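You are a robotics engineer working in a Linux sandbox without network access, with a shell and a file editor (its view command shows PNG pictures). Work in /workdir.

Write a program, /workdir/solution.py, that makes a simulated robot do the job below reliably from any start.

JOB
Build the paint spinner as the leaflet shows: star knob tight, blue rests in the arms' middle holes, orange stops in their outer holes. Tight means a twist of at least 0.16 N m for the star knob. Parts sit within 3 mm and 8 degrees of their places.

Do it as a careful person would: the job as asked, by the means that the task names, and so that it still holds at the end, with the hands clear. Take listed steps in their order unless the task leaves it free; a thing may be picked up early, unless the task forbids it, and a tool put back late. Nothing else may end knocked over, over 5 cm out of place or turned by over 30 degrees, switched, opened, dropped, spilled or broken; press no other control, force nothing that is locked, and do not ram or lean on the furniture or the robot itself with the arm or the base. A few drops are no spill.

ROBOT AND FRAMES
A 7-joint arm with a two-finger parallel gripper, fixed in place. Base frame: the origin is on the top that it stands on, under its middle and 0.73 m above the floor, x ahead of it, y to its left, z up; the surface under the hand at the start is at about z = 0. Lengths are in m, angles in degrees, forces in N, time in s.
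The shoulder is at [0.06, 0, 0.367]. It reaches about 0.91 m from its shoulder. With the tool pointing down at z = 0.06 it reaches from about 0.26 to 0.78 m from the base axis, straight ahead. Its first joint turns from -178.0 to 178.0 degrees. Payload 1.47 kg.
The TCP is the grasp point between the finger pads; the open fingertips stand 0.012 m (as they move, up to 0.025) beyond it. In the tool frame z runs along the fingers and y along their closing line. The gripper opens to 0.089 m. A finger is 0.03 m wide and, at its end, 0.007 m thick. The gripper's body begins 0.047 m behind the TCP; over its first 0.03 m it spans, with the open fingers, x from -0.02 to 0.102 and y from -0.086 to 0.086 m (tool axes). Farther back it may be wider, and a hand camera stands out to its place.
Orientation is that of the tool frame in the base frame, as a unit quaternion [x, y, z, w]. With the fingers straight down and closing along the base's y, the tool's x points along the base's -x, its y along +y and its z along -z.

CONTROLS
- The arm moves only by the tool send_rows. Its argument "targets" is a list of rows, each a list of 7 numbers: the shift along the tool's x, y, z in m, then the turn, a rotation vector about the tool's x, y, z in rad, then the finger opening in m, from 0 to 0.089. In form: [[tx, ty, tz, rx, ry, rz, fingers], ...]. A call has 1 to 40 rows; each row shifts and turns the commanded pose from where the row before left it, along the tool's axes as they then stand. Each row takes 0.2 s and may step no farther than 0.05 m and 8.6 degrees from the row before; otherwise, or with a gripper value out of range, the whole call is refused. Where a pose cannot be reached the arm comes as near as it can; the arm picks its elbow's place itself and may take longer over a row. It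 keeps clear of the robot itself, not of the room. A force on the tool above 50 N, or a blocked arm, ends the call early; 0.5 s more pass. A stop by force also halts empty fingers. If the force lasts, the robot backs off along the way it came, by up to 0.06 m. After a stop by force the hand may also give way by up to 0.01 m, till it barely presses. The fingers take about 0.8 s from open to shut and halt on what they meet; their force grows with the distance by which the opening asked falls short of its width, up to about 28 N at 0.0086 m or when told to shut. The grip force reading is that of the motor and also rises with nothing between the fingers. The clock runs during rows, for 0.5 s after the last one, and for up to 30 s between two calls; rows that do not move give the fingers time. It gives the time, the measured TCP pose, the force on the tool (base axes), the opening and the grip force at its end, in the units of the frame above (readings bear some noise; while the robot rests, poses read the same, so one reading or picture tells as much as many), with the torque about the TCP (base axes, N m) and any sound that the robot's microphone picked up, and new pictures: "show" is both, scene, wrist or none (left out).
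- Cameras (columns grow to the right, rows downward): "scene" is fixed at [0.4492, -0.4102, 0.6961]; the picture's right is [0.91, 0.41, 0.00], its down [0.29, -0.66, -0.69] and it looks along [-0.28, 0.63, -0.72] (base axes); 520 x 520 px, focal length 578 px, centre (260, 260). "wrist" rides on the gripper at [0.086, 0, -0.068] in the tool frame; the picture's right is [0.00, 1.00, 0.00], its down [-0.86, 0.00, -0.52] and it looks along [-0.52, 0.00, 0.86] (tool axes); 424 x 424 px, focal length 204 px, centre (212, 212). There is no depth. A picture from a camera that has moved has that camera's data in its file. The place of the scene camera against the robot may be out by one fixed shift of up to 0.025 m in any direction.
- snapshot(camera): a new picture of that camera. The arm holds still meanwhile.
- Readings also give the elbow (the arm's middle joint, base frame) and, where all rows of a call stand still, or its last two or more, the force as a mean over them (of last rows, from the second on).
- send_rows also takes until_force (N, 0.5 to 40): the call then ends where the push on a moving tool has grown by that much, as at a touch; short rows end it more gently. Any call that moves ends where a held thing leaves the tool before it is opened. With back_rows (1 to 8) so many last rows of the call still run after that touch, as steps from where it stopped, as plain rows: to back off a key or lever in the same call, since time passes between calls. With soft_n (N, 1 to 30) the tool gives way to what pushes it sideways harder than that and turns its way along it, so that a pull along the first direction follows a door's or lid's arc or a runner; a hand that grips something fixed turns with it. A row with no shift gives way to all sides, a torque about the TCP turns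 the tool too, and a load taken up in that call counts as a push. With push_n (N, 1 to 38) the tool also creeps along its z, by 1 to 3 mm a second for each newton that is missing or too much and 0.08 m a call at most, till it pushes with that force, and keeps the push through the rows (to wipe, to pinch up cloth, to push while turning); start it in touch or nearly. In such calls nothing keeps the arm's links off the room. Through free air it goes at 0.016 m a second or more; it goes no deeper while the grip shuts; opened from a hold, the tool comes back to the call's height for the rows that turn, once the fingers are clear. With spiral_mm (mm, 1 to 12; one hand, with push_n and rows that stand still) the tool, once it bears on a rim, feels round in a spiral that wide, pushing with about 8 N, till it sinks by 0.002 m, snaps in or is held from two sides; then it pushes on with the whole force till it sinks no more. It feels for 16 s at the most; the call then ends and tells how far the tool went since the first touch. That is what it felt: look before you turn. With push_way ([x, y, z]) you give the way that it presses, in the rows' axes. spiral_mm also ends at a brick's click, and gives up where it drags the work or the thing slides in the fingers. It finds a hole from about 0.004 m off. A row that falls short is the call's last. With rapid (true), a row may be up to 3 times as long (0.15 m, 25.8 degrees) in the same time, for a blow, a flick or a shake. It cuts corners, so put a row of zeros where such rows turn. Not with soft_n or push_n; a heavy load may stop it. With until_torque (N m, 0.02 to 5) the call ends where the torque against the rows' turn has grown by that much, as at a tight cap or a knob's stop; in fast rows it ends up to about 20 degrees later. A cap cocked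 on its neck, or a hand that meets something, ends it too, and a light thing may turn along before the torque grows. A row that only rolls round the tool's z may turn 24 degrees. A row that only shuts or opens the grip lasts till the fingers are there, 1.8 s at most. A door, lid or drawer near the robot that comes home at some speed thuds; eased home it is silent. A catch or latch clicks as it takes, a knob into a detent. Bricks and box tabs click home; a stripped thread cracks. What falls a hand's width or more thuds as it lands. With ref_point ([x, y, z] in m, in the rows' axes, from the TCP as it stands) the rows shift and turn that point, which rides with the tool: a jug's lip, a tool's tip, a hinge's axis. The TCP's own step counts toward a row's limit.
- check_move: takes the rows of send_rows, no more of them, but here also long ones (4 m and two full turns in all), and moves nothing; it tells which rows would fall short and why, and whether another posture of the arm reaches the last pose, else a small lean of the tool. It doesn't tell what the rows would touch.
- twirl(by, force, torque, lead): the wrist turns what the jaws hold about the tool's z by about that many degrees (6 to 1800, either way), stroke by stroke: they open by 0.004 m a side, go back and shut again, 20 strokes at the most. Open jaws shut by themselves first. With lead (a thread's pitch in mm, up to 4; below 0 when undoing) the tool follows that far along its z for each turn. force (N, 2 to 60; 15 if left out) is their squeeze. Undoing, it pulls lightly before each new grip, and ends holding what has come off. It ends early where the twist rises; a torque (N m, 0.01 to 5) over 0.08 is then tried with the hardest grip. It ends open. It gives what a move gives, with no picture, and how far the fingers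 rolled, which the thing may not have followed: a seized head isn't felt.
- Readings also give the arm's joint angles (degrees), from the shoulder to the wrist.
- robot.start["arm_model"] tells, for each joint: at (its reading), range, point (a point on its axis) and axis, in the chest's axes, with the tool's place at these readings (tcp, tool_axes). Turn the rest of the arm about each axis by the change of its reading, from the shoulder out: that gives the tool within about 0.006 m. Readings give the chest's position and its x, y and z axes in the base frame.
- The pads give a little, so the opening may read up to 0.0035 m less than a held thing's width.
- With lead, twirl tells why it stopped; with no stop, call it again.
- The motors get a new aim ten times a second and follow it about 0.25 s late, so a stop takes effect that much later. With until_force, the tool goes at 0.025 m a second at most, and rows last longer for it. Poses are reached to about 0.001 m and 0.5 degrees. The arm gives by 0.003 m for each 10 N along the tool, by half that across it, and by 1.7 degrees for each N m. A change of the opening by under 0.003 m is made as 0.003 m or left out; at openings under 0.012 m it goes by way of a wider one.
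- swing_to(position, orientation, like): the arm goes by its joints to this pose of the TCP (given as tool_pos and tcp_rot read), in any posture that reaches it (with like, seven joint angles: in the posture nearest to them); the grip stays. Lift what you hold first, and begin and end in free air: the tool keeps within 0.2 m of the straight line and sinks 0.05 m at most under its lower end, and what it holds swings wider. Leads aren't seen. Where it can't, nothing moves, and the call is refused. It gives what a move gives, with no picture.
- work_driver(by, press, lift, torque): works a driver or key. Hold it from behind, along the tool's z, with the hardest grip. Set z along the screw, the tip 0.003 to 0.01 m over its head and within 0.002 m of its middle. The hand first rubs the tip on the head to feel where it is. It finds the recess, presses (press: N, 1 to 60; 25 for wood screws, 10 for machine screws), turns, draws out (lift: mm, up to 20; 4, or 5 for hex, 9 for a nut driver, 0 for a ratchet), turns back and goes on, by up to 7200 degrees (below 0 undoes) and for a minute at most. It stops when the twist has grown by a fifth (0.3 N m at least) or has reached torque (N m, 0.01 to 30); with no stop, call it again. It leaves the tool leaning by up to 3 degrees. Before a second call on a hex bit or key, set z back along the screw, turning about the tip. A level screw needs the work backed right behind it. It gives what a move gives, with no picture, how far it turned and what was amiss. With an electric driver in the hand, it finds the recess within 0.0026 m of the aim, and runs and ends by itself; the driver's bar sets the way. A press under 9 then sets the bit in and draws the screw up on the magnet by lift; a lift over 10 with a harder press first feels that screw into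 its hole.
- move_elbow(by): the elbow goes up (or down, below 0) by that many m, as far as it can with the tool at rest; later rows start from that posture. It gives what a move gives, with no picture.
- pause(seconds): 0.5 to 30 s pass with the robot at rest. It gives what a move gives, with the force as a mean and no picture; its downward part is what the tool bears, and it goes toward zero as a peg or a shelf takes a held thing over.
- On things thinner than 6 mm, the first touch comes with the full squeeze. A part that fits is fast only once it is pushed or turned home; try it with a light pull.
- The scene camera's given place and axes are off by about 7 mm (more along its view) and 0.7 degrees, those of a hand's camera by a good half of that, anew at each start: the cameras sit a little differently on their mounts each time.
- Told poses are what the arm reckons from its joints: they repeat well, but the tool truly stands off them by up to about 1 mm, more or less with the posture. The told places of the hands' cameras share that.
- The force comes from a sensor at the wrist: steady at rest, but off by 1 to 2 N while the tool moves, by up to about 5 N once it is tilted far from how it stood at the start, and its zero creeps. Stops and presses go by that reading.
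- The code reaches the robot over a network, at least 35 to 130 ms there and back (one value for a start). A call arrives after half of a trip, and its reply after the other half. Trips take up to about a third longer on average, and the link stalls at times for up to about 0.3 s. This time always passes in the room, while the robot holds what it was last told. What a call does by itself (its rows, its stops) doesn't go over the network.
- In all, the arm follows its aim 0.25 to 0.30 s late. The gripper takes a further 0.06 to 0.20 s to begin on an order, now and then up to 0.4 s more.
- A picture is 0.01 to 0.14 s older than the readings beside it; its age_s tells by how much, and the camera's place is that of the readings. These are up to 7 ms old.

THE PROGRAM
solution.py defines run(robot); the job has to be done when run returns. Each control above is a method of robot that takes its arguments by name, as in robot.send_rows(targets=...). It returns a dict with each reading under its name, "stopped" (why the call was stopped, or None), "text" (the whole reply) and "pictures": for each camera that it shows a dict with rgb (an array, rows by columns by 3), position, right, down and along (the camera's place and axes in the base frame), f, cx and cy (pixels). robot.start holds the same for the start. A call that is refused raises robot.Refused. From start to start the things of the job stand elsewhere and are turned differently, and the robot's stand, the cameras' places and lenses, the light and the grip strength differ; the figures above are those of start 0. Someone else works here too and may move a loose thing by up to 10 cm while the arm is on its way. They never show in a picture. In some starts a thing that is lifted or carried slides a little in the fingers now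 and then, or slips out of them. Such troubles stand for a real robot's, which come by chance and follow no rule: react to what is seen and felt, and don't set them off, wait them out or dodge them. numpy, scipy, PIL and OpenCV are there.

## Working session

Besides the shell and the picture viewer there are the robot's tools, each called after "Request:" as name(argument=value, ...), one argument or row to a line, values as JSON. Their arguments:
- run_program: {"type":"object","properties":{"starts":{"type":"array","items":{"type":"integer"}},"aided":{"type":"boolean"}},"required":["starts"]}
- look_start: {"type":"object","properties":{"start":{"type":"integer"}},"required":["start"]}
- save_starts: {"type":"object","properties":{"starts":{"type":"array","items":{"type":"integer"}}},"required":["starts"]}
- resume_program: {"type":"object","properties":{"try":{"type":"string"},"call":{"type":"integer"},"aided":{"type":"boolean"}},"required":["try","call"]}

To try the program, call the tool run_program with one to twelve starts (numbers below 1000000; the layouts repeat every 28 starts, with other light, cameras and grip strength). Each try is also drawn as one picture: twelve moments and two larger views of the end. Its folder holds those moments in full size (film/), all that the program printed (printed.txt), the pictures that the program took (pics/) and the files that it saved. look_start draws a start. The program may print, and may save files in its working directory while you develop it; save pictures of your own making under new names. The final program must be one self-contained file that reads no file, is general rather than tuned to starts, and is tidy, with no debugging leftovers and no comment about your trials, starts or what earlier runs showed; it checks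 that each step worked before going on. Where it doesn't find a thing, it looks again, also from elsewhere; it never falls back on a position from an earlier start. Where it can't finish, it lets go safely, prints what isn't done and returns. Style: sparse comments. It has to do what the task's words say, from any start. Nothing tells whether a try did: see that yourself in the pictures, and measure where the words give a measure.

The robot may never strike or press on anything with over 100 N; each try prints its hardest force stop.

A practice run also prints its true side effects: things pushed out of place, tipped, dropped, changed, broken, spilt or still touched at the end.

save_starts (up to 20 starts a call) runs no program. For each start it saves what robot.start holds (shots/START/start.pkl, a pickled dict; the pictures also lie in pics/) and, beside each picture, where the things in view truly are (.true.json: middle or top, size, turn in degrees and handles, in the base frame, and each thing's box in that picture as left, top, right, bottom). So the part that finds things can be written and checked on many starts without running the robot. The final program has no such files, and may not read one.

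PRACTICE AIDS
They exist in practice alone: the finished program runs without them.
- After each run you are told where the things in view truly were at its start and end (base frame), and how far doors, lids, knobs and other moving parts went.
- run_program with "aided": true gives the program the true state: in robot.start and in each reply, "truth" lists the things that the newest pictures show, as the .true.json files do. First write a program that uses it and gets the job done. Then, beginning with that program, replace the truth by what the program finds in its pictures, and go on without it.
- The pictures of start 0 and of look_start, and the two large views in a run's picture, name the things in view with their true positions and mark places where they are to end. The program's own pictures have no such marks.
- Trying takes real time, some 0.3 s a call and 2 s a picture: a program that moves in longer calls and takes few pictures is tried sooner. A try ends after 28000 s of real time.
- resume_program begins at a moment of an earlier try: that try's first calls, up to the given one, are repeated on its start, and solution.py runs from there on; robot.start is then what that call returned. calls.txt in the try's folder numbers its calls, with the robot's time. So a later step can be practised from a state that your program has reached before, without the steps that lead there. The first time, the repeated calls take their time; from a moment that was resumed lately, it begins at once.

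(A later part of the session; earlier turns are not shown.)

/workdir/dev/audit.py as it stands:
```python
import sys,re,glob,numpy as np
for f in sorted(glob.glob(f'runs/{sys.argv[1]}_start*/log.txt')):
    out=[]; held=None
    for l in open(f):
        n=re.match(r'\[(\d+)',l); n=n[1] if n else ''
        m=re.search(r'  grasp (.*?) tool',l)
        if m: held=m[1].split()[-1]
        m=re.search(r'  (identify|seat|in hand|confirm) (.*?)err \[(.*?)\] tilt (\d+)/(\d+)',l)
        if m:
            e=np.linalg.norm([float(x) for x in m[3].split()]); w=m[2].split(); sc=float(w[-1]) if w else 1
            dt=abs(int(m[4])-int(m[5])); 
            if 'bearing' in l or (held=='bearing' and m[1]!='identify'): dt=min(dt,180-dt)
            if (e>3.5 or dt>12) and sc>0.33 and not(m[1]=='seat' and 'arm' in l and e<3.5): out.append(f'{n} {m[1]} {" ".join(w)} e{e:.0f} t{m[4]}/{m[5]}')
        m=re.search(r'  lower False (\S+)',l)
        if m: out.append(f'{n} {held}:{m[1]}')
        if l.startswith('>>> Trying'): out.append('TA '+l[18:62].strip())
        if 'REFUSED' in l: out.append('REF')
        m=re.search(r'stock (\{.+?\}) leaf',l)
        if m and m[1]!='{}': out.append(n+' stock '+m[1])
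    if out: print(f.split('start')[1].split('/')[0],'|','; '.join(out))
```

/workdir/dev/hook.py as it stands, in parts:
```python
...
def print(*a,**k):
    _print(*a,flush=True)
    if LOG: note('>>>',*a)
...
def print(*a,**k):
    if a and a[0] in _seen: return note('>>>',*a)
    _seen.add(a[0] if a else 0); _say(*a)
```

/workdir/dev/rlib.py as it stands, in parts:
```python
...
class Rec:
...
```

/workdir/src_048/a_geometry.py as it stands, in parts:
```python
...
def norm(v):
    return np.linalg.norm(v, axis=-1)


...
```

Request:
run_program(
  starts=[116,121,122,123,124,125,126,127,128,129,130,131],
  aided=true,
)

```text
start 116: the program ran to its end; ended at 880 s after 514 calls; force stops 0; side effects: none; picture: runs/051_start116/film.png
truly, at the start (base frame, m): spinner foot middle [0.226, 0.184, 0.043], turned -45.0 degrees; thrust bearing middle [0.045, 0.26, 0.013], turned -45.0 degrees; spinner hub middle [0.129, 0.335, 0.024], turned 7.0 degrees; spinner arm middle [0.019, 0.412, 0.015], turned 45.0 degrees; spinner arm middle [0.059, 0.373, 0.015], turned 45.0 degrees; blue canvas rest middle [0.339, -0.098, 0.017], turned 175.0 degrees; blue canvas rest middle [0.387, -0.05, 0.017], turned 50.0 degrees; blue canvas rest middle [0.462, 0.029, 0.012], turned -126.0 degrees; blue canvas rest middle [0.397, 0.086, 0.027], turned -45.0 degrees; orange canvas stop middle [0.331, -0.051, 0.034], turned -45.0 degrees; orange canvas stop middle [0.365, -0.017, 0.034], turned -45.0 degrees; orange canvas stop middle [0.399, 0.017, 0.034], turned -45.0 degrees; orange canvas stop middle [0.417, 0.117, 0.024], turned -60.0 degrees; star knob middle [0.195, 0.399, 0.02], turned -170.0 degrees; spinner leaflet middle [0.46, 0.377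, 0.133], turned -46.0 degrees; peg board middle [0.364, 0.018, 0.011], turned -45.0 degrees
truly, at the end (base frame, m): spinner foot middle [0.257, 0.214, 0.043], turned -45.0 degrees; spinner hub middle [0.257, 0.214, 0.052], turned -29.0 degrees; spinner arm middle [0.257, 0.215, 0.065], turned 62.0 degrees; spinner arm middle [0.256, 0.215, 0.065], turned -29.0 degrees; blue canvas rest middle [0.186, 0.253, 0.077], turned 17.0 degrees; blue canvas rest middle [0.295, 0.285, 0.077], turned 145.0 degrees; blue canvas rest middle [0.326, 0.177, 0.077], turned -2.0 degrees; blue canvas rest middle [0.219, 0.145, 0.077], turned -5.0 degrees; orange canvas stop middle [0.309, 0.312, 0.084], turned 21.0 degrees; orange canvas stop middle [0.353, 0.162, 0.084], turned -77.0 degrees; orange canvas stop middle [0.16, 0.268, 0.084], turned 96.0 degrees; orange canvas stop middle [0.205, 0.118, 0.084], turned -12.0 degrees; star knob middle [0.257, 0.214, 0.085], turned 172.0 degrees; peg board middle [0.364, 0.018, 0.011], turned -45.0 degrees; spinner leaflet middle [0.46, 0.377, 0.133], turned -46.0 degrees; spinner parts board middle [0.067, 0.364, 0.004], turned -45.0 degrees
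The paint spinner is built.
END calls 514 pictures 102

start 121: the program ran to its end; ended at 920 s after 524 calls; force stops 0; side effects: none; picture: runs/051_start121/film.png
truly, at the start (base frame, m): spinner foot middle [0.226, 0.184, 0.043], turned -45.0 degrees; thrust bearing middle [0.136, 0.351, 0.013], turned 7.0 degrees; spinner hub middle [0.093, 0.303, 0.024], turned -43.0 degrees; spinner arm middle [0.004, 0.436, 0.014], turned -129.0 degrees; spinner arm middle [0.051, 0.356, 0.015], turned 47.0 degrees; blue canvas rest middle [0.278, -0.059, 0.017], turned 1.0 degrees; blue canvas rest middle [0.325, 0.025, 0.027], turned -49.0 degrees; blue canvas rest middle [0.361, 0.057, 0.027], turned -49.0 degrees; blue canvas rest middle [0.397, 0.088, 0.027], turned -49.0 degrees; orange canvas stop middle [0.321, -0.044, 0.034], turned -49.0 degrees; orange canvas stop middle [0.357, -0.012, 0.034], turned -49.0 degrees; orange canvas stop middle [0.394, 0.019, 0.034], turned -49.0 degrees; orange canvas stop middle [0.44, 0.078, 0.032], turned -129.0 degrees; star knob middle [0.184, 0.398, 0.02], turned -133.0 degrees; spinner leaflet middle [0.408, 0.409, 0.133], turned -52.0 degrees; spinner parts board middle [0.06, 0.348, 0.004], turned -43.0 degrees
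truly, at the end (base frame, m): spinner foot middle [0.258, 0.217, 0.043], turned -45.0 degrees; spinner hub middle [0.258, 0.217, 0.052], turned -118.0 degrees; spinner arm middle [0.258, 0.217, 0.065], turned 63.0 degrees; spinner arm middle [0.258, 0.217, 0.065], turned -28.0 degrees; blue canvas rest middle [0.294, 0.288, 0.077], turned 42.0 degrees; blue canvas rest middle [0.328, 0.18, 0.077], turned -66.0 degrees; blue canvas rest middle [0.188, 0.254, 0.077], turned 113.0 degrees; blue canvas rest middle [0.221, 0.147, 0.077], turned 0.0 degrees; orange canvas stop middle [0.309, 0.315, 0.084], turned 21.0 degrees; orange canvas stop middle [0.355, 0.166, 0.084], turned -72.0 degrees; orange canvas stop middle [0.161, 0.268, 0.084], turned 102.0 degrees; orange canvas stop middle [0.207, 0.12, 0.084], turned -79.0 degrees; star knob middle [0.258, 0.217, 0.085], turned -159.0 degrees; peg board middle [0.359, 0.023, 0.011], turned -49.0 degrees; spinner leaflet middle [0.408, 0.409, 0.133], turned -52.0 degrees; spinner parts board middle [0.06, 0.348, 0.004], turned -43.0 degrees
The paint spinner is built.
END calls 524 pictures 99

start 122: the program ran to its end; ended at 1010 s after 607 calls; force stops 0; side effects: none; picture: runs/051_start122/film.png
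truly, at the start (base frame, m): spinner foot middle [0.226, 0.184, 0.043], turned -45.0 degrees; thrust bearing middle [0.045, 0.26, 0.013], turned -45.0 degrees; spinner hub middle [0.099, 0.318, 0.024], turned -45.0 degrees; spinner arm middle [0.019, 0.412, 0.015], turned 45.0 degrees; spinner arm middle [0.059, 0.373, 0.015], turned 45.0 degrees; blue canvas rest middle [0.26, -0.003, 0.017], turned 145.0 degrees; blue canvas rest middle [0.331, 0.015, 0.027], turned -41.0 degrees; blue canvas rest middle [0.363, 0.051, 0.027], turned -41.0 degrees; blue canvas rest middle [0.385, 0.188, 0.011], turned 11.0 degrees; orange canvas stop middle [0.338, -0.054, 0.034], turned -41.0 degrees; orange canvas stop middle [0.369, -0.018, 0.034], turned -41.0 degrees; orange canvas stop middle [0.4, 0.018, 0.034], turned -41.0 degrees; orange canvas stop middle [0.432, 0.055, 0.034], turned -41.0 degrees; star knob middle [0.187, 0.431, 0.02], turned -116.0 degrees; red tea towel middle [0.56, -0.097, 0.019], its own corners [[0.561, -0.046, 0.001], [0.475, -0.085, 0.024], [0.479, -0.14, 0.003], [0.655, -0.185, 0.001]], 33% lying open; peg board middle [0.366, 0.016, 0.011], turned -41.0 degrees
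truly, at the end (base frame, m): spinner foot middle [0.269, 0.195, 0.043], turned -47.0 degrees; spinner hub middle [0.268, 0.195, 0.052], turned -41.0 degrees; spinner arm middle [0.269, 0.194, 0.065], turned 49.0 degrees; spinner arm middle [0.268, 0.195, 0.065], turned -41.0 degrees; blue canvas rest middle [0.321, 0.254, 0.077], turned -128.0 degrees; blue canvas rest middle [0.329, 0.142, 0.077], turned -86.0 degrees; blue canvas rest middle [0.216, 0.135, 0.077], turned 35.0 degrees; blue canvas rest middle [0.208, 0.247, 0.077], turned 26.0 degrees; orange canvas stop middle [0.341, 0.277, 0.084], turned 11.0 degrees; orange canvas stop middle [0.351, 0.123, 0.084], turned -79.0 degrees; orange canvas stop middle [0.186, 0.267, 0.084], turned 101.0 degrees; orange canvas stop middle [0.196, 0.112, 0.084], turned -4.0 degrees; star knob middle [0.269, 0.195, 0.085], turned -159.0 degrees; spinner leaflet middle [0.397, 0.436, 0.133], turned -44.0 degrees; peg board middle [0.366, 0.016, 0.011], turned -41.0 degrees; spinner parts board middle [0.067, 0.364, 0.004], turned -45.0 degrees
Trying again: the blue rest is not where it was
The paint spinner is built.
END calls 607 pictures 120

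start 123: the program ran to its end; ended at 932 s after 560 calls; force stops 0; side effects: none; picture: runs/051_start123/film.png
truly, at the start (base frame, m): spinner foot middle [0.226, 0.184, 0.043], turned -45.0 degrees; thrust bearing middle [0.047, 0.279, 0.013], turned 43.0 degrees; spinner hub middle [0.086, 0.322, 0.024], turned -43.0 degrees; spinner arm middle [0.003, 0.414, 0.015], turned 47.0 degrees; spinner arm middle [0.044, 0.375, 0.015], turned 47.0 degrees; blue canvas rest middle [0.253, 0.017, 0.011], turned 66.0 degrees; blue canvas rest middle [0.33, 0.018, 0.027], turned -45.0 degrees; blue canvas rest middle [0.363, 0.052, 0.027], turned -45.0 degrees; blue canvas rest middle [0.367, 0.104, 0.017], turned 140.0 degrees; orange canvas stop middle [0.331, -0.051, 0.034], turned -45.0 degrees; orange canvas stop middle [0.365, -0.017, 0.034], turned -45.0 degrees; orange canvas stop middle [0.399, 0.017, 0.034], turned -45.0 degrees; orange canvas stop middle [0.428, 0.117, 0.024], turned -16.0 degrees; star knob middle [0.151, 0.349, 0.02], turned -78.0 degrees; peg board middle [0.364, 0.018, 0.011], turned -45.0 degrees; spinner leaflet middle [0.41, 0.392, 0.133], turned -49.0 degrees
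truly, at the end (base frame, m): spinner foot middle [0.247, 0.218, 0.043], turned -45.0 degrees; spinner hub middle [0.247, 0.218, 0.052], turned -112.0 degrees; spinner arm middle [0.247, 0.218, 0.065], turned 68.0 degrees; spinner arm middle [0.247, 0.218, 0.065], turned -22.0 degrees; blue canvas rest middle [0.321, 0.189, 0.077], turned 98.0 degrees; blue canvas rest middle [0.276, 0.292, 0.077], turned 37.0 degrees; blue canvas rest middle [0.172, 0.247, 0.077], turned -48.0 degrees; blue canvas rest middle [0.217, 0.144, 0.077], turned -120.0 degrees; orange canvas stop middle [0.287, 0.32, 0.084], turned 22.0 degrees; orange canvas stop middle [0.349, 0.178, 0.084], turned -65.0 degrees; orange canvas stop middle [0.144, 0.258, 0.084], turned 115.0 degrees; orange canvas stop middle [0.207, 0.116, 0.084], turned 41.0 degrees; star knob middle [0.247, 0.218, 0.085], turned -103.0 degrees; spinner leaflet middle [0.41, 0.392, 0.133], turned -49.0 degrees; peg board middle [0.364, 0.017, 0.011], turned -45.0 degrees; red tea towel middle [0.56, -0.097, 0.019], its own corners [[0.561, -0.046, 0.001], [0.475, -0.085, 0.024], [0.479, -0.14, 0.003], [0.655, -0.185, 0.001]], 33% lying open
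The paint spinner is built.
END calls 560 pictures 101

start 124: the program ran to its end; ended at 805 s after 484 calls; force stops 0; side effects: none; picture: runs/051_start124/film.png
truly, at the start (base frame, m): spinner foot middle [0.226, 0.184, 0.043], turned -45.0 degrees; thrust bearing middle [0.022, 0.278, 0.013], turned -54.0 degrees; spinner hub middle [0.085, 0.328, 0.024], turned -54.0 degrees; spinner arm middle [0.02, 0.433, 0.015], turned 36.0 degrees; spinner arm middle [0.053, 0.388, 0.015], turned 36.0 degrees; blue canvas rest middle [0.317, -0.081, 0.017], turned 45.0 degrees; blue canvas rest middle [0.333, 0.024, 0.027], turned -38.0 degrees; blue canvas rest middle [0.431, -0.085, 0.011], turned 47.0 degrees; blue canvas rest middle [0.388, 0.135, 0.025], turned -50.0 degrees; orange canvas stop middle [0.343, -0.045, 0.034], turned -38.0 degrees; orange canvas stop middle [0.372, -0.007, 0.034], turned -38.0 degrees; orange canvas stop middle [0.402, 0.031, 0.034], turned -38.0 degrees; orange canvas stop middle [0.431, 0.069, 0.034], turned -38.0 degrees; star knob middle [0.173, 0.394, 0.02], turned -123.0 degrees; spinner leaflet middle [0.432, 0.423, 0.133], turned -44.0 degrees; spinner parts board middle [0.06, 0.378, 0.004], turned -54.0 degrees
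truly, at the end (base frame, m): spinner foot middle [0.248, 0.222, 0.043], turned -46.0 degrees; spinner hub middle [0.249, 0.222, 0.052], turned -111.0 degrees; spinner arm middle [0.249, 0.222, 0.065], turned 70.0 degrees; spinner arm middle [0.249, 0.222, 0.065], turned -21.0 degrees; blue canvas rest middle [0.277, 0.297, 0.077], turned 82.0 degrees; blue canvas rest middle [0.174, 0.25, 0.077], turned -64.0 degrees; blue canvas rest middle [0.323, 0.194, 0.077], turned 107.0 degrees; blue canvas rest middle [0.221, 0.148, 0.077], turned -86.0 degrees; orange canvas stop middle [0.287, 0.326, 0.084], turned 23.0 degrees; orange canvas stop middle [0.351, 0.183, 0.084], turned -56.0 degrees; orange canvas stop middle [0.146, 0.261, 0.084], turned 113.0 degrees; orange canvas stop middle [0.21, 0.12, 0.084], turned 16.0 degrees; star knob middle [0.248, 0.222, 0.085], turned -146.0 degrees; spinner leaflet middle [0.432, 0.423, 0.133], turned -44.0 degrees; spinner parts board middle [0.06, 0.378, 0.004], turned -54.0 degrees; peg board middle [0.367, 0.027, 0.011], turned -38.0 degrees
The paint spinner is built.
END calls 484 pictures 95

start 125: the program ran to its end; ended at 881 s after 534 calls; force stops 0; side effects: none; picture: runs/051_start125/film.png
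truly, at the start (base frame, m): spinner foot middle [0.438, -0.028, 0.043], turned -45.0 degrees; thrust bearing middle [0.247, 0.052, 0.013], turned -45.0 degrees; spinner hub middle [0.317, 0.099, 0.024], turned -149.0 degrees; spinner arm middle [0.251, 0.253, 0.015], turned -139.0 degrees; spinner arm middle [0.261, 0.165, 0.015], turned 45.0 degrees; blue canvas rest middle [0.477, -0.218, 0.025], turned -112.0 degrees; blue canvas rest middle [0.542, -0.194, 0.027], turned -45.0 degrees; blue canvas rest middle [0.576, -0.16, 0.027], turned -45.0 degrees; blue canvas rest middle [0.585, -0.08, 0.014], turned -99.0 degrees; orange canvas stop middle [0.543, -0.263, 0.034], turned -45.0 degrees; orange canvas stop middle [0.577, -0.229, 0.034], turned -45.0 degrees; orange canvas stop middle [0.611, -0.195, 0.034], turned -45.0 degrees; orange canvas stop middle [0.645, -0.161, 0.034], turned -45.0 degrees; star knob middle [0.429, 0.225, 0.017], turned 137.0 degrees; peg board middle [0.576, -0.194, 0.011], turned -45.0 degrees
truly, at the end (base frame, m): spinner foot middle [0.438, -0.028, 0.043], turned -46.0 degrees; spinner hub middle [0.438, -0.028, 0.052], turned -177.0 degrees; spinner arm middle [0.438, -0.028, 0.065], turned -176.0 degrees; spinner arm middle [0.438, -0.028, 0.065], turned -86.0 degrees; blue canvas rest middle [0.359, -0.033, 0.077], turned -82.0 degrees; blue canvas rest middle [0.518, -0.023, 0.077], turned -26.0 degrees; blue canvas rest middle [0.433, 0.052, 0.077], turned 66.0 degrees; blue canvas rest middle [0.443, -0.107, 0.077], turned 141.0 degrees; orange canvas stop middle [0.548, -0.021, 0.084], turned -31.0 degrees; orange canvas stop middle [0.445, -0.137, 0.084], turned -151.0 degrees; orange canvas stop middle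 [0.431, 0.082, 0.084], turned 53.0 degrees; orange canvas stop middle [0.329, -0.036, 0.084], turned -43.0 degrees; star knob middle [0.438, -0.028, 0.085], turned -9.0 degrees; spinner parts board middle [0.269, 0.157, 0.004], turned -45.0 degrees; peg board middle [0.576, -0.195, 0.011], turned -45.0 degrees; spinner leaflet middle [0.704, 0.145, 0.133], turned -49.0 degrees
The paint spinner is built.
END calls 534 pictures 100

start 126: the program ran to its end; ended at 955 s after 590 calls; force stops 0; side effects: none; picture: runs/051_start126/film.png
truly, at the start (base frame, m): spinner foot middle [0.226, 0.184, 0.043], turned -45.0 degrees; thrust bearing middle [0.181, 0.445, 0.011], turned 157.0 degrees; spinner hub middle [0.07, 0.334, 0.024], turned -44.0 degrees; spinner arm middle [-0.011, 0.427, 0.015], turned 46.0 degrees; spinner arm middle [0.029, 0.388, 0.015], turned 46.0 degrees; blue canvas rest middle [0.243, -0.023, 0.017], turned -94.0 degrees; blue canvas rest middle [0.33, 0.018, 0.027], turned -45.0 degrees; blue canvas rest middle [0.445, 0.004, 0.017], turned -78.0 degrees; blue canvas rest middle [0.397, 0.086, 0.027], turned -45.0 degrees; orange canvas stop middle [0.331, -0.051, 0.034], turned -45.0 degrees; orange canvas stop middle [0.365, -0.017, 0.034], turned -45.0 degrees; orange canvas stop middle [0.399, 0.017, 0.034], turned -45.0 degrees; orange canvas stop middle [0.455, 0.091, 0.01], turned -48.0 degrees; star knob middle [0.134, 0.398, 0.02], turned -44.0 degrees; spinner parts board middle [0.038, 0.38, 0.004], turned -44.0 degrees; yellow t-shirt middle [-0.054, 0.575, 0.031], its own corners (two of the hem, then the upper outer ends) [[-0.084, 0.589, 0.009], [-0.071, 0.566, 0.001], [-0.073, 0.472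, 0.001], [-0.002, 0.664, 0.002]], the middle of its top edge [-0.011, 0.556, 0.002], 21% lying open
truly, at the end (base frame, m): spinner foot middle [0.257, 0.215, 0.043], turned -45.0 degrees; spinner hub middle [0.257, 0.215, 0.052], turned -116.0 degrees; spinner arm middle [0.257, 0.215, 0.065], turned 63.0 degrees; spinner arm middle [0.257, 0.215, 0.065], turned -26.0 degrees; blue canvas rest middle [0.222, 0.143, 0.077], turned -58.0 degrees; blue canvas rest middle [0.329, 0.18, 0.077], turned -56.0 degrees; blue canvas rest middle [0.293, 0.286, 0.077], turned -149.0 degrees; blue canvas rest middle [0.185, 0.25, 0.077], turned -73.0 degrees; orange canvas stop middle [0.306, 0.314, 0.084], turned 17.0 degrees; orange canvas stop middle [0.159, 0.263, 0.084], turned 109.0 degrees; orange canvas stop middle [0.207, 0.116, 0.084], turned 13.0 degrees; orange canvas stop middle [0.356, 0.167, 0.084], turned 99.0 degrees; star knob middle [0.257, 0.215, 0.085], turned -68.0 degrees; spinner parts board middle [0.038, 0.38, 0.004], turned -44.0 degrees; peg board middle [0.364, 0.018, 0.011], turned -45.0 degrees; spinner leaflet middle [0.477, 0.33, 0.133], turned -55.0 degrees
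Trying again: the arm stopped on its way: stopped in row 2: the held thing left the tool; the commanded pose is now the measured one
The paint spinner is built.
END calls 590 pictures 114

start 127: the program ran to its end; ended at 873 s after 517 calls; force stops 0; side effects: none; picture: runs/051_start127/film.png
truly, at the start (base frame, m): spinner foot middle [0.226, 0.184, 0.043], turned -45.0 degrees; thrust bearing middle [0.149, 0.379, 0.013], turned -55.0 degrees; spinner hub middle [0.089, 0.329, 0.024], turned -49.0 degrees; spinner arm middle [0.015, 0.427, 0.015], turned 41.0 degrees; spinner arm middle [0.052, 0.385, 0.015], turned 41.0 degrees; blue canvas rest middle [0.356, -0.076, 0.017], turned 33.0 degrees; blue canvas rest middle [0.403, -0.033, 0.017], turned 47.0 degrees; blue canvas rest middle [0.367, 0.065, 0.027], turned -41.0 degrees; blue canvas rest middle [0.432, 0.121, 0.012], turned -66.0 degrees; orange canvas stop middle [0.342, -0.04, 0.034], turned -41.0 degrees; orange canvas stop middle [0.373, -0.004, 0.034], turned -41.0 degrees; orange canvas stop middle [0.405, 0.032, 0.034], turned -41.0 degrees; orange canvas stop middle [0.437, 0.068, 0.034], turned -41.0 degrees; star knob middle [0.201, 0.423, 0.02], turned -153.0 degrees; spinner leaflet middle [0.493, 0.341, 0.133], turned -49.0 degrees; peg board middle [0.37, 0.03, 0.011], turned -41.0 degrees
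truly, at the end (base frame, m): spinner foot middle [0.258, 0.216, 0.043], turned -45.0 degrees; spinner hub middle [0.258, 0.215, 0.052], turned -119.0 degrees; spinner arm middle [0.258, 0.215, 0.065], turned 61.0 degrees; spinner arm middle [0.258, 0.215, 0.065], turned -29.0 degrees; blue canvas rest middle [0.296, 0.285, 0.077], turned 153.0 degrees; blue canvas rest middle [0.188, 0.255, 0.077], turned -113.0 degrees; blue canvas rest middle [0.22, 0.146, 0.077], turned 35.0 degrees; blue canvas rest middle [0.328, 0.177, 0.077], turned 144.0 degrees; orange canvas stop middle [0.31, 0.312, 0.084], turned 12.0 degrees; orange canvas stop middle [0.354, 0.162, 0.084], turned -77.0 degrees; orange canvas stop middle [0.162, 0.269, 0.084], turned 99.0 degrees; orange canvas stop middle [0.206, 0.119, 0.084], turned 3.0 degrees; star knob middle [0.258, 0.216, 0.085], turned -176.0 degrees; spinner parts board middle [0.06, 0.376, 0.004], turned -49.0 degrees; peg board middle [0.37, 0.031, 0.011], turned -41.0 degrees; spinner leaflet middle [0.493, 0.341, 0.133], turned -49.0 degrees
The paint spinner is built.
END calls 517 pictures 100

start 128: the program ran to its end; ended at 904 s after 544 calls; force stops 0; side effects: none; picture: runs/051_start128/film.png
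truly, at the start (base frame, m): spinner foot middle [0.33, 0.29, 0.043], turned 0.0 degrees; thrust bearing middle [0.125, 0.445, 0.013], turned -93.0 degrees; spinner hub middle [0.19, 0.33, 0.022], turned -147.0 degrees; spinner arm middle [0.018, 0.324, 0.015], turned 87.0 degrees; spinner arm middle [0.074, 0.321, 0.015], turned 87.0 degrees; blue canvas rest middle [0.611, 0.189, 0.017], turned -15.0 degrees; blue canvas rest middle [0.52, 0.246, 0.027], turned 0.0 degrees; blue canvas rest middle [0.52, 0.294, 0.027], turned 0.0 degrees; blue canvas rest middle [0.48, 0.36, 0.017], turned 52.0 degrees; orange canvas stop middle [0.57, 0.198, 0.034], turned 0.0 degrees; orange canvas stop middle [0.57, 0.246, 0.034], turned 0.0 degrees; orange canvas stop middle [0.57, 0.294, 0.034], turned 0.0 degrees; orange canvas stop middle [0.57, 0.342, 0.034], turned 0.0 degrees; star knob middle [0.246, 0.421, 0.012], turned 176.0 degrees; spinner parts board middle [0.086, 0.32, 0.004], turned -3.0 degrees; yellow t-shirt middle [-0.144, 0.368, 0.031], its own corners (two of the hem, then the upper outer ends) [[-0.176, 0.357, 0.009], [-0.15, 0.35, 0.001], [-0.086, 0.282, 0.001], [-0.171, 0.468, 0.002]], the middle of its top edge [-0.1, 0.385, 0.002], 21% lying open
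truly, at the end (base frame, m): spinner foot middle [0.292, 0.254, 0.043], turned 0.0 degrees; spinner hub middle [0.292, 0.255, 0.052], turned -101.0 degrees; spinner arm middle [0.292, 0.255, 0.065], turned 78.0 degrees; spinner arm middle [0.292, 0.255, 0.065], turned -11.0 degrees; blue canvas rest middle [0.308, 0.333, 0.077], turned 73.0 degrees; blue canvas rest middle [0.37, 0.24, 0.077], turned -43.0 degrees; blue canvas rest middle [0.276, 0.176, 0.077], turned 41.0 degrees; blue canvas rest middle [0.213, 0.27, 0.077], turned 26.0 degrees; orange canvas stop middle [0.27, 0.147, 0.084], turned 33.0 degrees; orange canvas stop middle [0.184, 0.276, 0.084], turned -11.0 degrees; orange canvas stop middle [0.4, 0.234, 0.084], turned -63.0 degrees; orange canvas stop middle [0.314, 0.363, 0.084], turned 35.0 degrees; star knob middle [0.292, 0.254, 0.085], turned -145.0 degrees; spinner parts board middle [0.086, 0.32, 0.004], turned -3.0 degrees; peg board middle [0.545, 0.27, 0.011], turned 0.0 degrees
The paint spinner is built.
END calls 544 pictures 104

start 129: the program ran to its end; ended at 880 s after 533 calls; force stops 0; side effects: none; picture: runs/051_start129/film.png
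truly, at the start (base frame, m): spinner foot middle [0.226, 0.184, 0.043], turned -45.0 degrees; thrust bearing middle [0.026, 0.25, 0.013], turned -45.0 degrees; spinner hub middle [0.112, 0.286, 0.024], turned 132.0 degrees; spinner arm middle [0.069, 0.49, 0.015], turned 33.0 degrees; spinner arm middle [0.04, 0.364, 0.015], turned 45.0 degrees; blue canvas rest middle [0.288, -0.064, 0.017], turned 49.0 degrees; blue canvas rest middle [0.33, 0.025, 0.027], turned -49.0 degrees; blue canvas rest middle [0.367, 0.057, 0.027], turned -49.0 degrees; blue canvas rest middle [0.403, 0.088, 0.027], turned -49.0 degrees; orange canvas stop middle [0.327, -0.044, 0.034], turned -49.0 degrees; orange canvas stop middle [0.363, -0.013, 0.034], turned -49.0 degrees; orange canvas stop middle [0.399, 0.019, 0.034], turned -49.0 degrees; orange canvas stop middle [0.383, 0.126, 0.024], turned -1.0 degrees; star knob middle [0.16, 0.338, 0.02], turned 14.0 degrees; red tea towel middle [0.56, -0.097, 0.019], its own corners [[0.561, -0.046, 0.001], [0.475, -0.085, 0.024], [0.479, -0.14, 0.003], [0.655, -0.185, 0.001]], 33% lying open; peg board middle [0.365, 0.022, 0.011], turned -49.0 degrees
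truly, at the end (base frame, m): spinner foot middle [0.248, 0.222, 0.043], turned -45.0 degrees; spinner hub middle [0.249, 0.222, 0.052], turned 69.0 degrees; spinner arm middle [0.249, 0.222, 0.065], turned 159.0 degrees; spinner arm middle [0.248, 0.222, 0.065], turned 69.0 degrees; blue canvas rest middle [0.277, 0.296, 0.077], turned 101.0 degrees; blue canvas rest middle [0.323, 0.194, 0.077], turned -59.0 degrees; blue canvas rest middle [0.22, 0.148, 0.077], turned 43.0 degrees; blue canvas rest middle [0.174, 0.251, 0.077], turned -58.0 degrees; orange canvas stop middle [0.288, 0.325, 0.084], turned 31.0 degrees; orange canvas stop middle [0.351, 0.183, 0.084], turned -71.0 degrees; orange canvas stop middle [0.146, 0.262, 0.084], turned 99.0 degrees; orange canvas stop middle [0.209, 0.119, 0.084], turned 79.0 degrees; star knob middle [0.248, 0.222, 0.085], turned -9.0 degrees; spinner leaflet middle [0.483, 0.36, 0.133], turned -42.0 degrees; spinner parts board middle [0.049, 0.355, 0.004], turned -45.0 degrees; peg board middle [0.365, 0.022, 0.011], turned -49.0 degrees
The paint spinner is built.
END calls 533 pictures 96

start 130: the program ran to its end; ended at 820 s after 491 calls; force stops 0; side effects: none; picture: runs/051_start130/film.png
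truly, at the start (base frame, m): spinner foot middle [0.226, 0.184, 0.043], turned -45.0 degrees; spinner hub middle [0.098, 0.323, 0.024], turned 144.0 degrees; spinner arm middle [0.016, 0.414, 0.015], turned 41.0 degrees; spinner arm middle [0.052, 0.372, 0.015], turned 41.0 degrees; blue canvas rest middle [0.285, 0.005, 0.027], turned -54.0 degrees; blue canvas rest middle [0.323, 0.033, 0.027], turned -54.0 degrees; blue canvas rest middle [0.362, 0.061, 0.027], turned -54.0 degrees; blue canvas rest middle [0.52, 0.122, 0.011], turned -43.0 degrees; orange canvas stop middle [0.314, -0.036, 0.034], turned -54.0 degrees; orange canvas stop middle [0.353, -0.007, 0.034], turned -54.0 degrees; orange canvas stop middle [0.392, 0.021, 0.034], turned -54.0 degrees; orange canvas stop middle [0.43, 0.049, 0.034], turned -54.0 degrees; star knob middle [0.216, 0.387, 0.02], turned -116.0 degrees; spinner leaflet middle [0.473, 0.354, 0.133], turned -41.0 degrees; peg board middle [0.357, 0.027, 0.011], turned -54.0 degrees
truly, at the end (base frame, m): spinner foot middle [0.265, 0.205, 0.043], turned -45.0 degrees; spinner hub middle [0.266, 0.206, 0.052], turned 146.0 degrees; spinner arm middle [0.266, 0.206, 0.065], turned 56.0 degrees; spinner arm middle [0.266, 0.205, 0.065], turned -34.0 degrees; blue canvas rest middle [0.31, 0.272, 0.077], turned 29.0 degrees; blue canvas rest middle [0.199, 0.25, 0.077], turned 115.0 degrees; blue canvas rest middle [0.221, 0.14, 0.077], turned 29.0 degrees; blue canvas rest middle [0.332, 0.161, 0.077], turned -9.0 degrees; orange canvas stop middle [0.327, 0.297, 0.084], turned 3.0 degrees; orange canvas stop middle [0.357, 0.145, 0.084], turned -91.0 degrees; orange canvas stop middle [0.205, 0.114, 0.084], turned -5.0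 degrees; orange canvas stop middle [0.174, 0.266, 0.084], turned 83.0 degrees; star knob middle [0.265, 0.205, 0.085], turned -144.0 degrees; peg board middle [0.357, 0.027, 0.011], turned -54.0 degrees; spinner leaflet middle [0.473, 0.354, 0.133], turned -41.0 degrees; red tea towel middle [0.56, -0.097, 0.019], its own corners [[0.561, -0.046, 0.001], [0.475, -0.085, 0.024], [0.479, -0.14, 0.003], [0.655, -0.185, 0.001]], 33% lying open
The paint spinner is built.
END calls 491 pictures 97

start 131: the program ran to its end; ended at 892 s after 525 calls; force stops 0; side effects: none; picture: runs/051_start131/film.png
truly, at the start (base frame, m): spinner foot middle [0.226, 0.184, 0.043], turned -45.0 degrees; thrust bearing middle [0.043, 0.251, 0.013], turned -41.0 degrees; spinner hub middle [0.16, 0.363, 0.024], turned -21.0 degrees; spinner arm middle [0.007, 0.402, 0.015], turned 49.0 degrees; spinner arm middle [0.049, 0.365, 0.015], turned 49.0 degrees; blue canvas rest middle [0.285, 0.008, 0.027], turned -53.0 degrees; blue canvas rest middle [0.323, 0.037, 0.027], turned -53.0 degrees; blue canvas rest middle [0.361, 0.066, 0.027], turned -53.0 degrees; blue canvas rest middle [0.399, 0.096, 0.027], turned -53.0 degrees; orange canvas stop middle [0.315, -0.032, 0.034], turned -53.0 degrees; orange canvas stop middle [0.353, -0.002, 0.034], turned -53.0 degrees; orange canvas stop middle [0.391, 0.027, 0.034], turned -53.0 degrees; orange canvas stop middle [0.429, 0.056, 0.034], turned -53.0 degrees; star knob middle [0.228, 0.41, 0.015], turned 130.0 degrees; spinner leaflet middle [0.494, 0.312, 0.133], turned -50.0 degrees; peg board middle [0.357, 0.032, 0.011], turned -53.0 degrees
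truly, at the end (base frame, m): spinner foot middle [0.259, 0.216, 0.043], turned -45.0 degrees; spinner hub middle [0.259, 0.216, 0.052], turned -31.0 degrees; spinner arm middle [0.259, 0.216, 0.065], turned 60.0 degrees; spinner arm middle [0.259, 0.216, 0.065], turned -30.0 degrees; blue canvas rest middle [0.299, 0.285, 0.077], turned 23.0 degrees; blue canvas rest middle [0.328, 0.176, 0.077], turned -60.0 degrees; blue canvas rest middle [0.219, 0.147, 0.077], turned 36.0 degrees; blue canvas rest middle [0.19, 0.256, 0.077], turned 106.0 degrees; orange canvas stop middle [0.315, 0.311, 0.084], turned 12.0 degrees; orange canvas stop middle [0.354, 0.161, 0.084], turned -75.0 degrees; orange canvas stop middle [0.204, 0.121, 0.084], turned 7.0 degrees; orange canvas stop middle [0.164, 0.271, 0.084], turned 86.0 degrees; star knob middle [0.259, 0.216, 0.085], turned 4.0 degrees; spinner leaflet middle [0.494, 0.312, 0.133], turned -50.0 degrees; spinner parts board middle [0.058, 0.357, 0.004], turned -41.0 degrees; peg board middle [0.357, 0.033, 0.011], turned -53.0 degrees
The paint spinner is built.
END calls 525 pictures 100
```

```bash
cd /workdir; python3 dev/audit.py 051; grep -n "slid\|stock\|turned rotor" runs/051_start128/log.txt; grep -c . runs/051_start128/log.txt; grep -h "slid" runs/04[1-9]_*/log.txt runs/051_*/log.txt | python3 -c "
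import sys,re,numpy as np
d=[np.linalg.norm([float(x) for x in re.search(r'slid \[(.*?)\]',l)[1].split()]) for l in sys.stdin]
print(len(d),np.round(np.sort(d)))"
```

```text
122 | REF; 322 identify blue rest 2 0.41 e20 t0/178; TA the blue rest is not where it was; REF
123 | REF; REF; REF; REF; REF; REF; REF; REF
125 | REF; REF
126 | TA the arm stopped on its way: stopped in row 2; REF; REF; REF
128 | REF
129 | 493 stop:4.7; 508 stop:4.8
5:[32 65s] stock {} leaflet 5 cloths 6
157
54 [ 31.  38.  38.  38.  38.  39.  39.  39.  46.  46.  46.  46.  46.  46.
  46.  46.  46.  46.  46.  46.  46.  46.  46.  46.  46.  46.  46.  46.
  46.  46.  46.  46.  46.  46.  46.  46.  46.  46.  46.  46.  46.  46.
  46.  46.  46.  46.  46.  46.  46.  46.  46.  46.  60. 135.]
```

View /workdir/runs/051_start128/film.png

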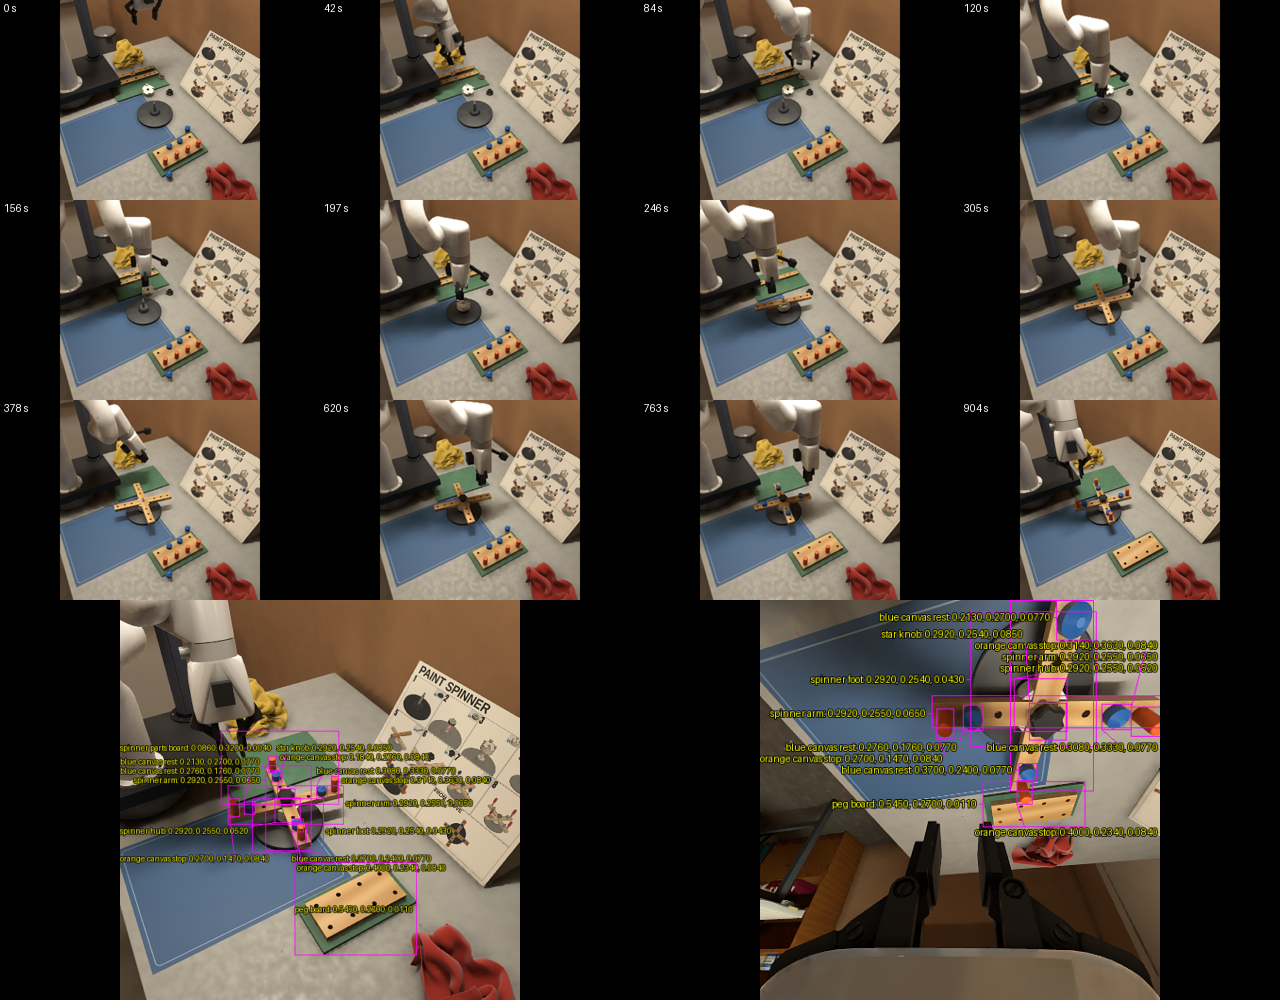

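```bash
cd /workdir; head -14 runs/051_start128/log.txt | cut -c1-170; grep -n "spinner 1\|spinner 2" runs/051_start128/log.txt | head -5 | cut -c1-200; python3 - <<'E'
import sys
sys.path.insert(0,'dev')
exec(open('dev/rlib.py').read())
r=Rec('051_start128')
last=None
for i,(n,k,rep) in enumerate(r.log):
    if isinstance(rep,dict) and rep.get('truth') and n=='snapshot':
        f=[t for t in rep['truth'] if t['name']=='spinner foot']
        if f and (last is None or np.linalg.norm(np.array(f[0]['centre'])-last)>0.002):
            last=np.array(f[0]['centre']); print(i+1,rep.get('time_s'),last,rep.get('tool_pos'))
E
```

```text
[22 46s]  identify arm 3 0.78 err [ 0.1 -0.6 -0.6] tilt 180/180 yaw -0.1 true [ 74. 321.  15.]
[28 57s]  identify arm 3 0.76 err [ 0.2 -0.4 -0.5] tilt 0/0 yaw -0.1 true [ 18. 324.  15.]
[32 65s]  identify foot 2 0.04 err [48.1 26.9 -1.7] tilt 0/0 true [292. 255.  43.]
[32 65s] camera [ 0.5  0.9 -3.6] [ 0.1 -0.2 -0.2]
[32 65s] stock {} leaflet 5 cloths 6
[36 88s]  identify bearing 2 0.68 err [-0.4 -0.  -0.9] tilt 0/0 true [125. 445.  13.]
[40 92s]  confirm err [-0.4 -0.3 -1.1] tilt 0/0 true [125. 445.  13.]
[44 98s]  grasp bearing tool az 14 lean -0 side 0 grip [ 0.6  0.  26.4] pitch -0.0 w 0.0328
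[50 105s]  in hand 0.66 err [-0.9 -0.4 -1.7] tilt 0/0 tool az 45 lean -0 side 0 grip [ 0.2 -0.1 26.8] pitch -0.4 w 0.0328
[50 105s]  spinner 1 False err [38.2 34.7  0.9] tilt 0/0
[55 110s]  spinner 2 False err [38.2 34.7  0.9] tilt 0/0
[55 110s]  spinner 1 True err [-0.4 -1.  -0.1] tilt 0/0
[59 115s]  spinner 2 True err [-0.5 -0.7 -0.1] tilt 0/0
[63 120s]  in hand 0.62 err [-0.8 -1.1 -1.8] tilt 1/1 tool az 45 lean -0 side -0 grip [-0.1 -0.1 27.2] pitch -0.1 w 0.0328
10:[50 105s]  spinner 1 False err [38.2 34.7  0.9] tilt 0/0
11:[55 110s]  spinner 2 False err [38.2 34.7  0.9] tilt 0/0
12:[55 110s]  spinner 1 True err [-0.4 -1.  -0.1] tilt 0/0
13:[59 115s]  spinner 2 True err [-0.5 -0.7 -0.1] tilt 0/0
15:[63 120s]  spinner 1 True err [-0.4 -0.6 -0.1] tilt 0/0
3 None [0.3 0.3 0. ] None
30 None [0.3 0.3 0. ] None
```

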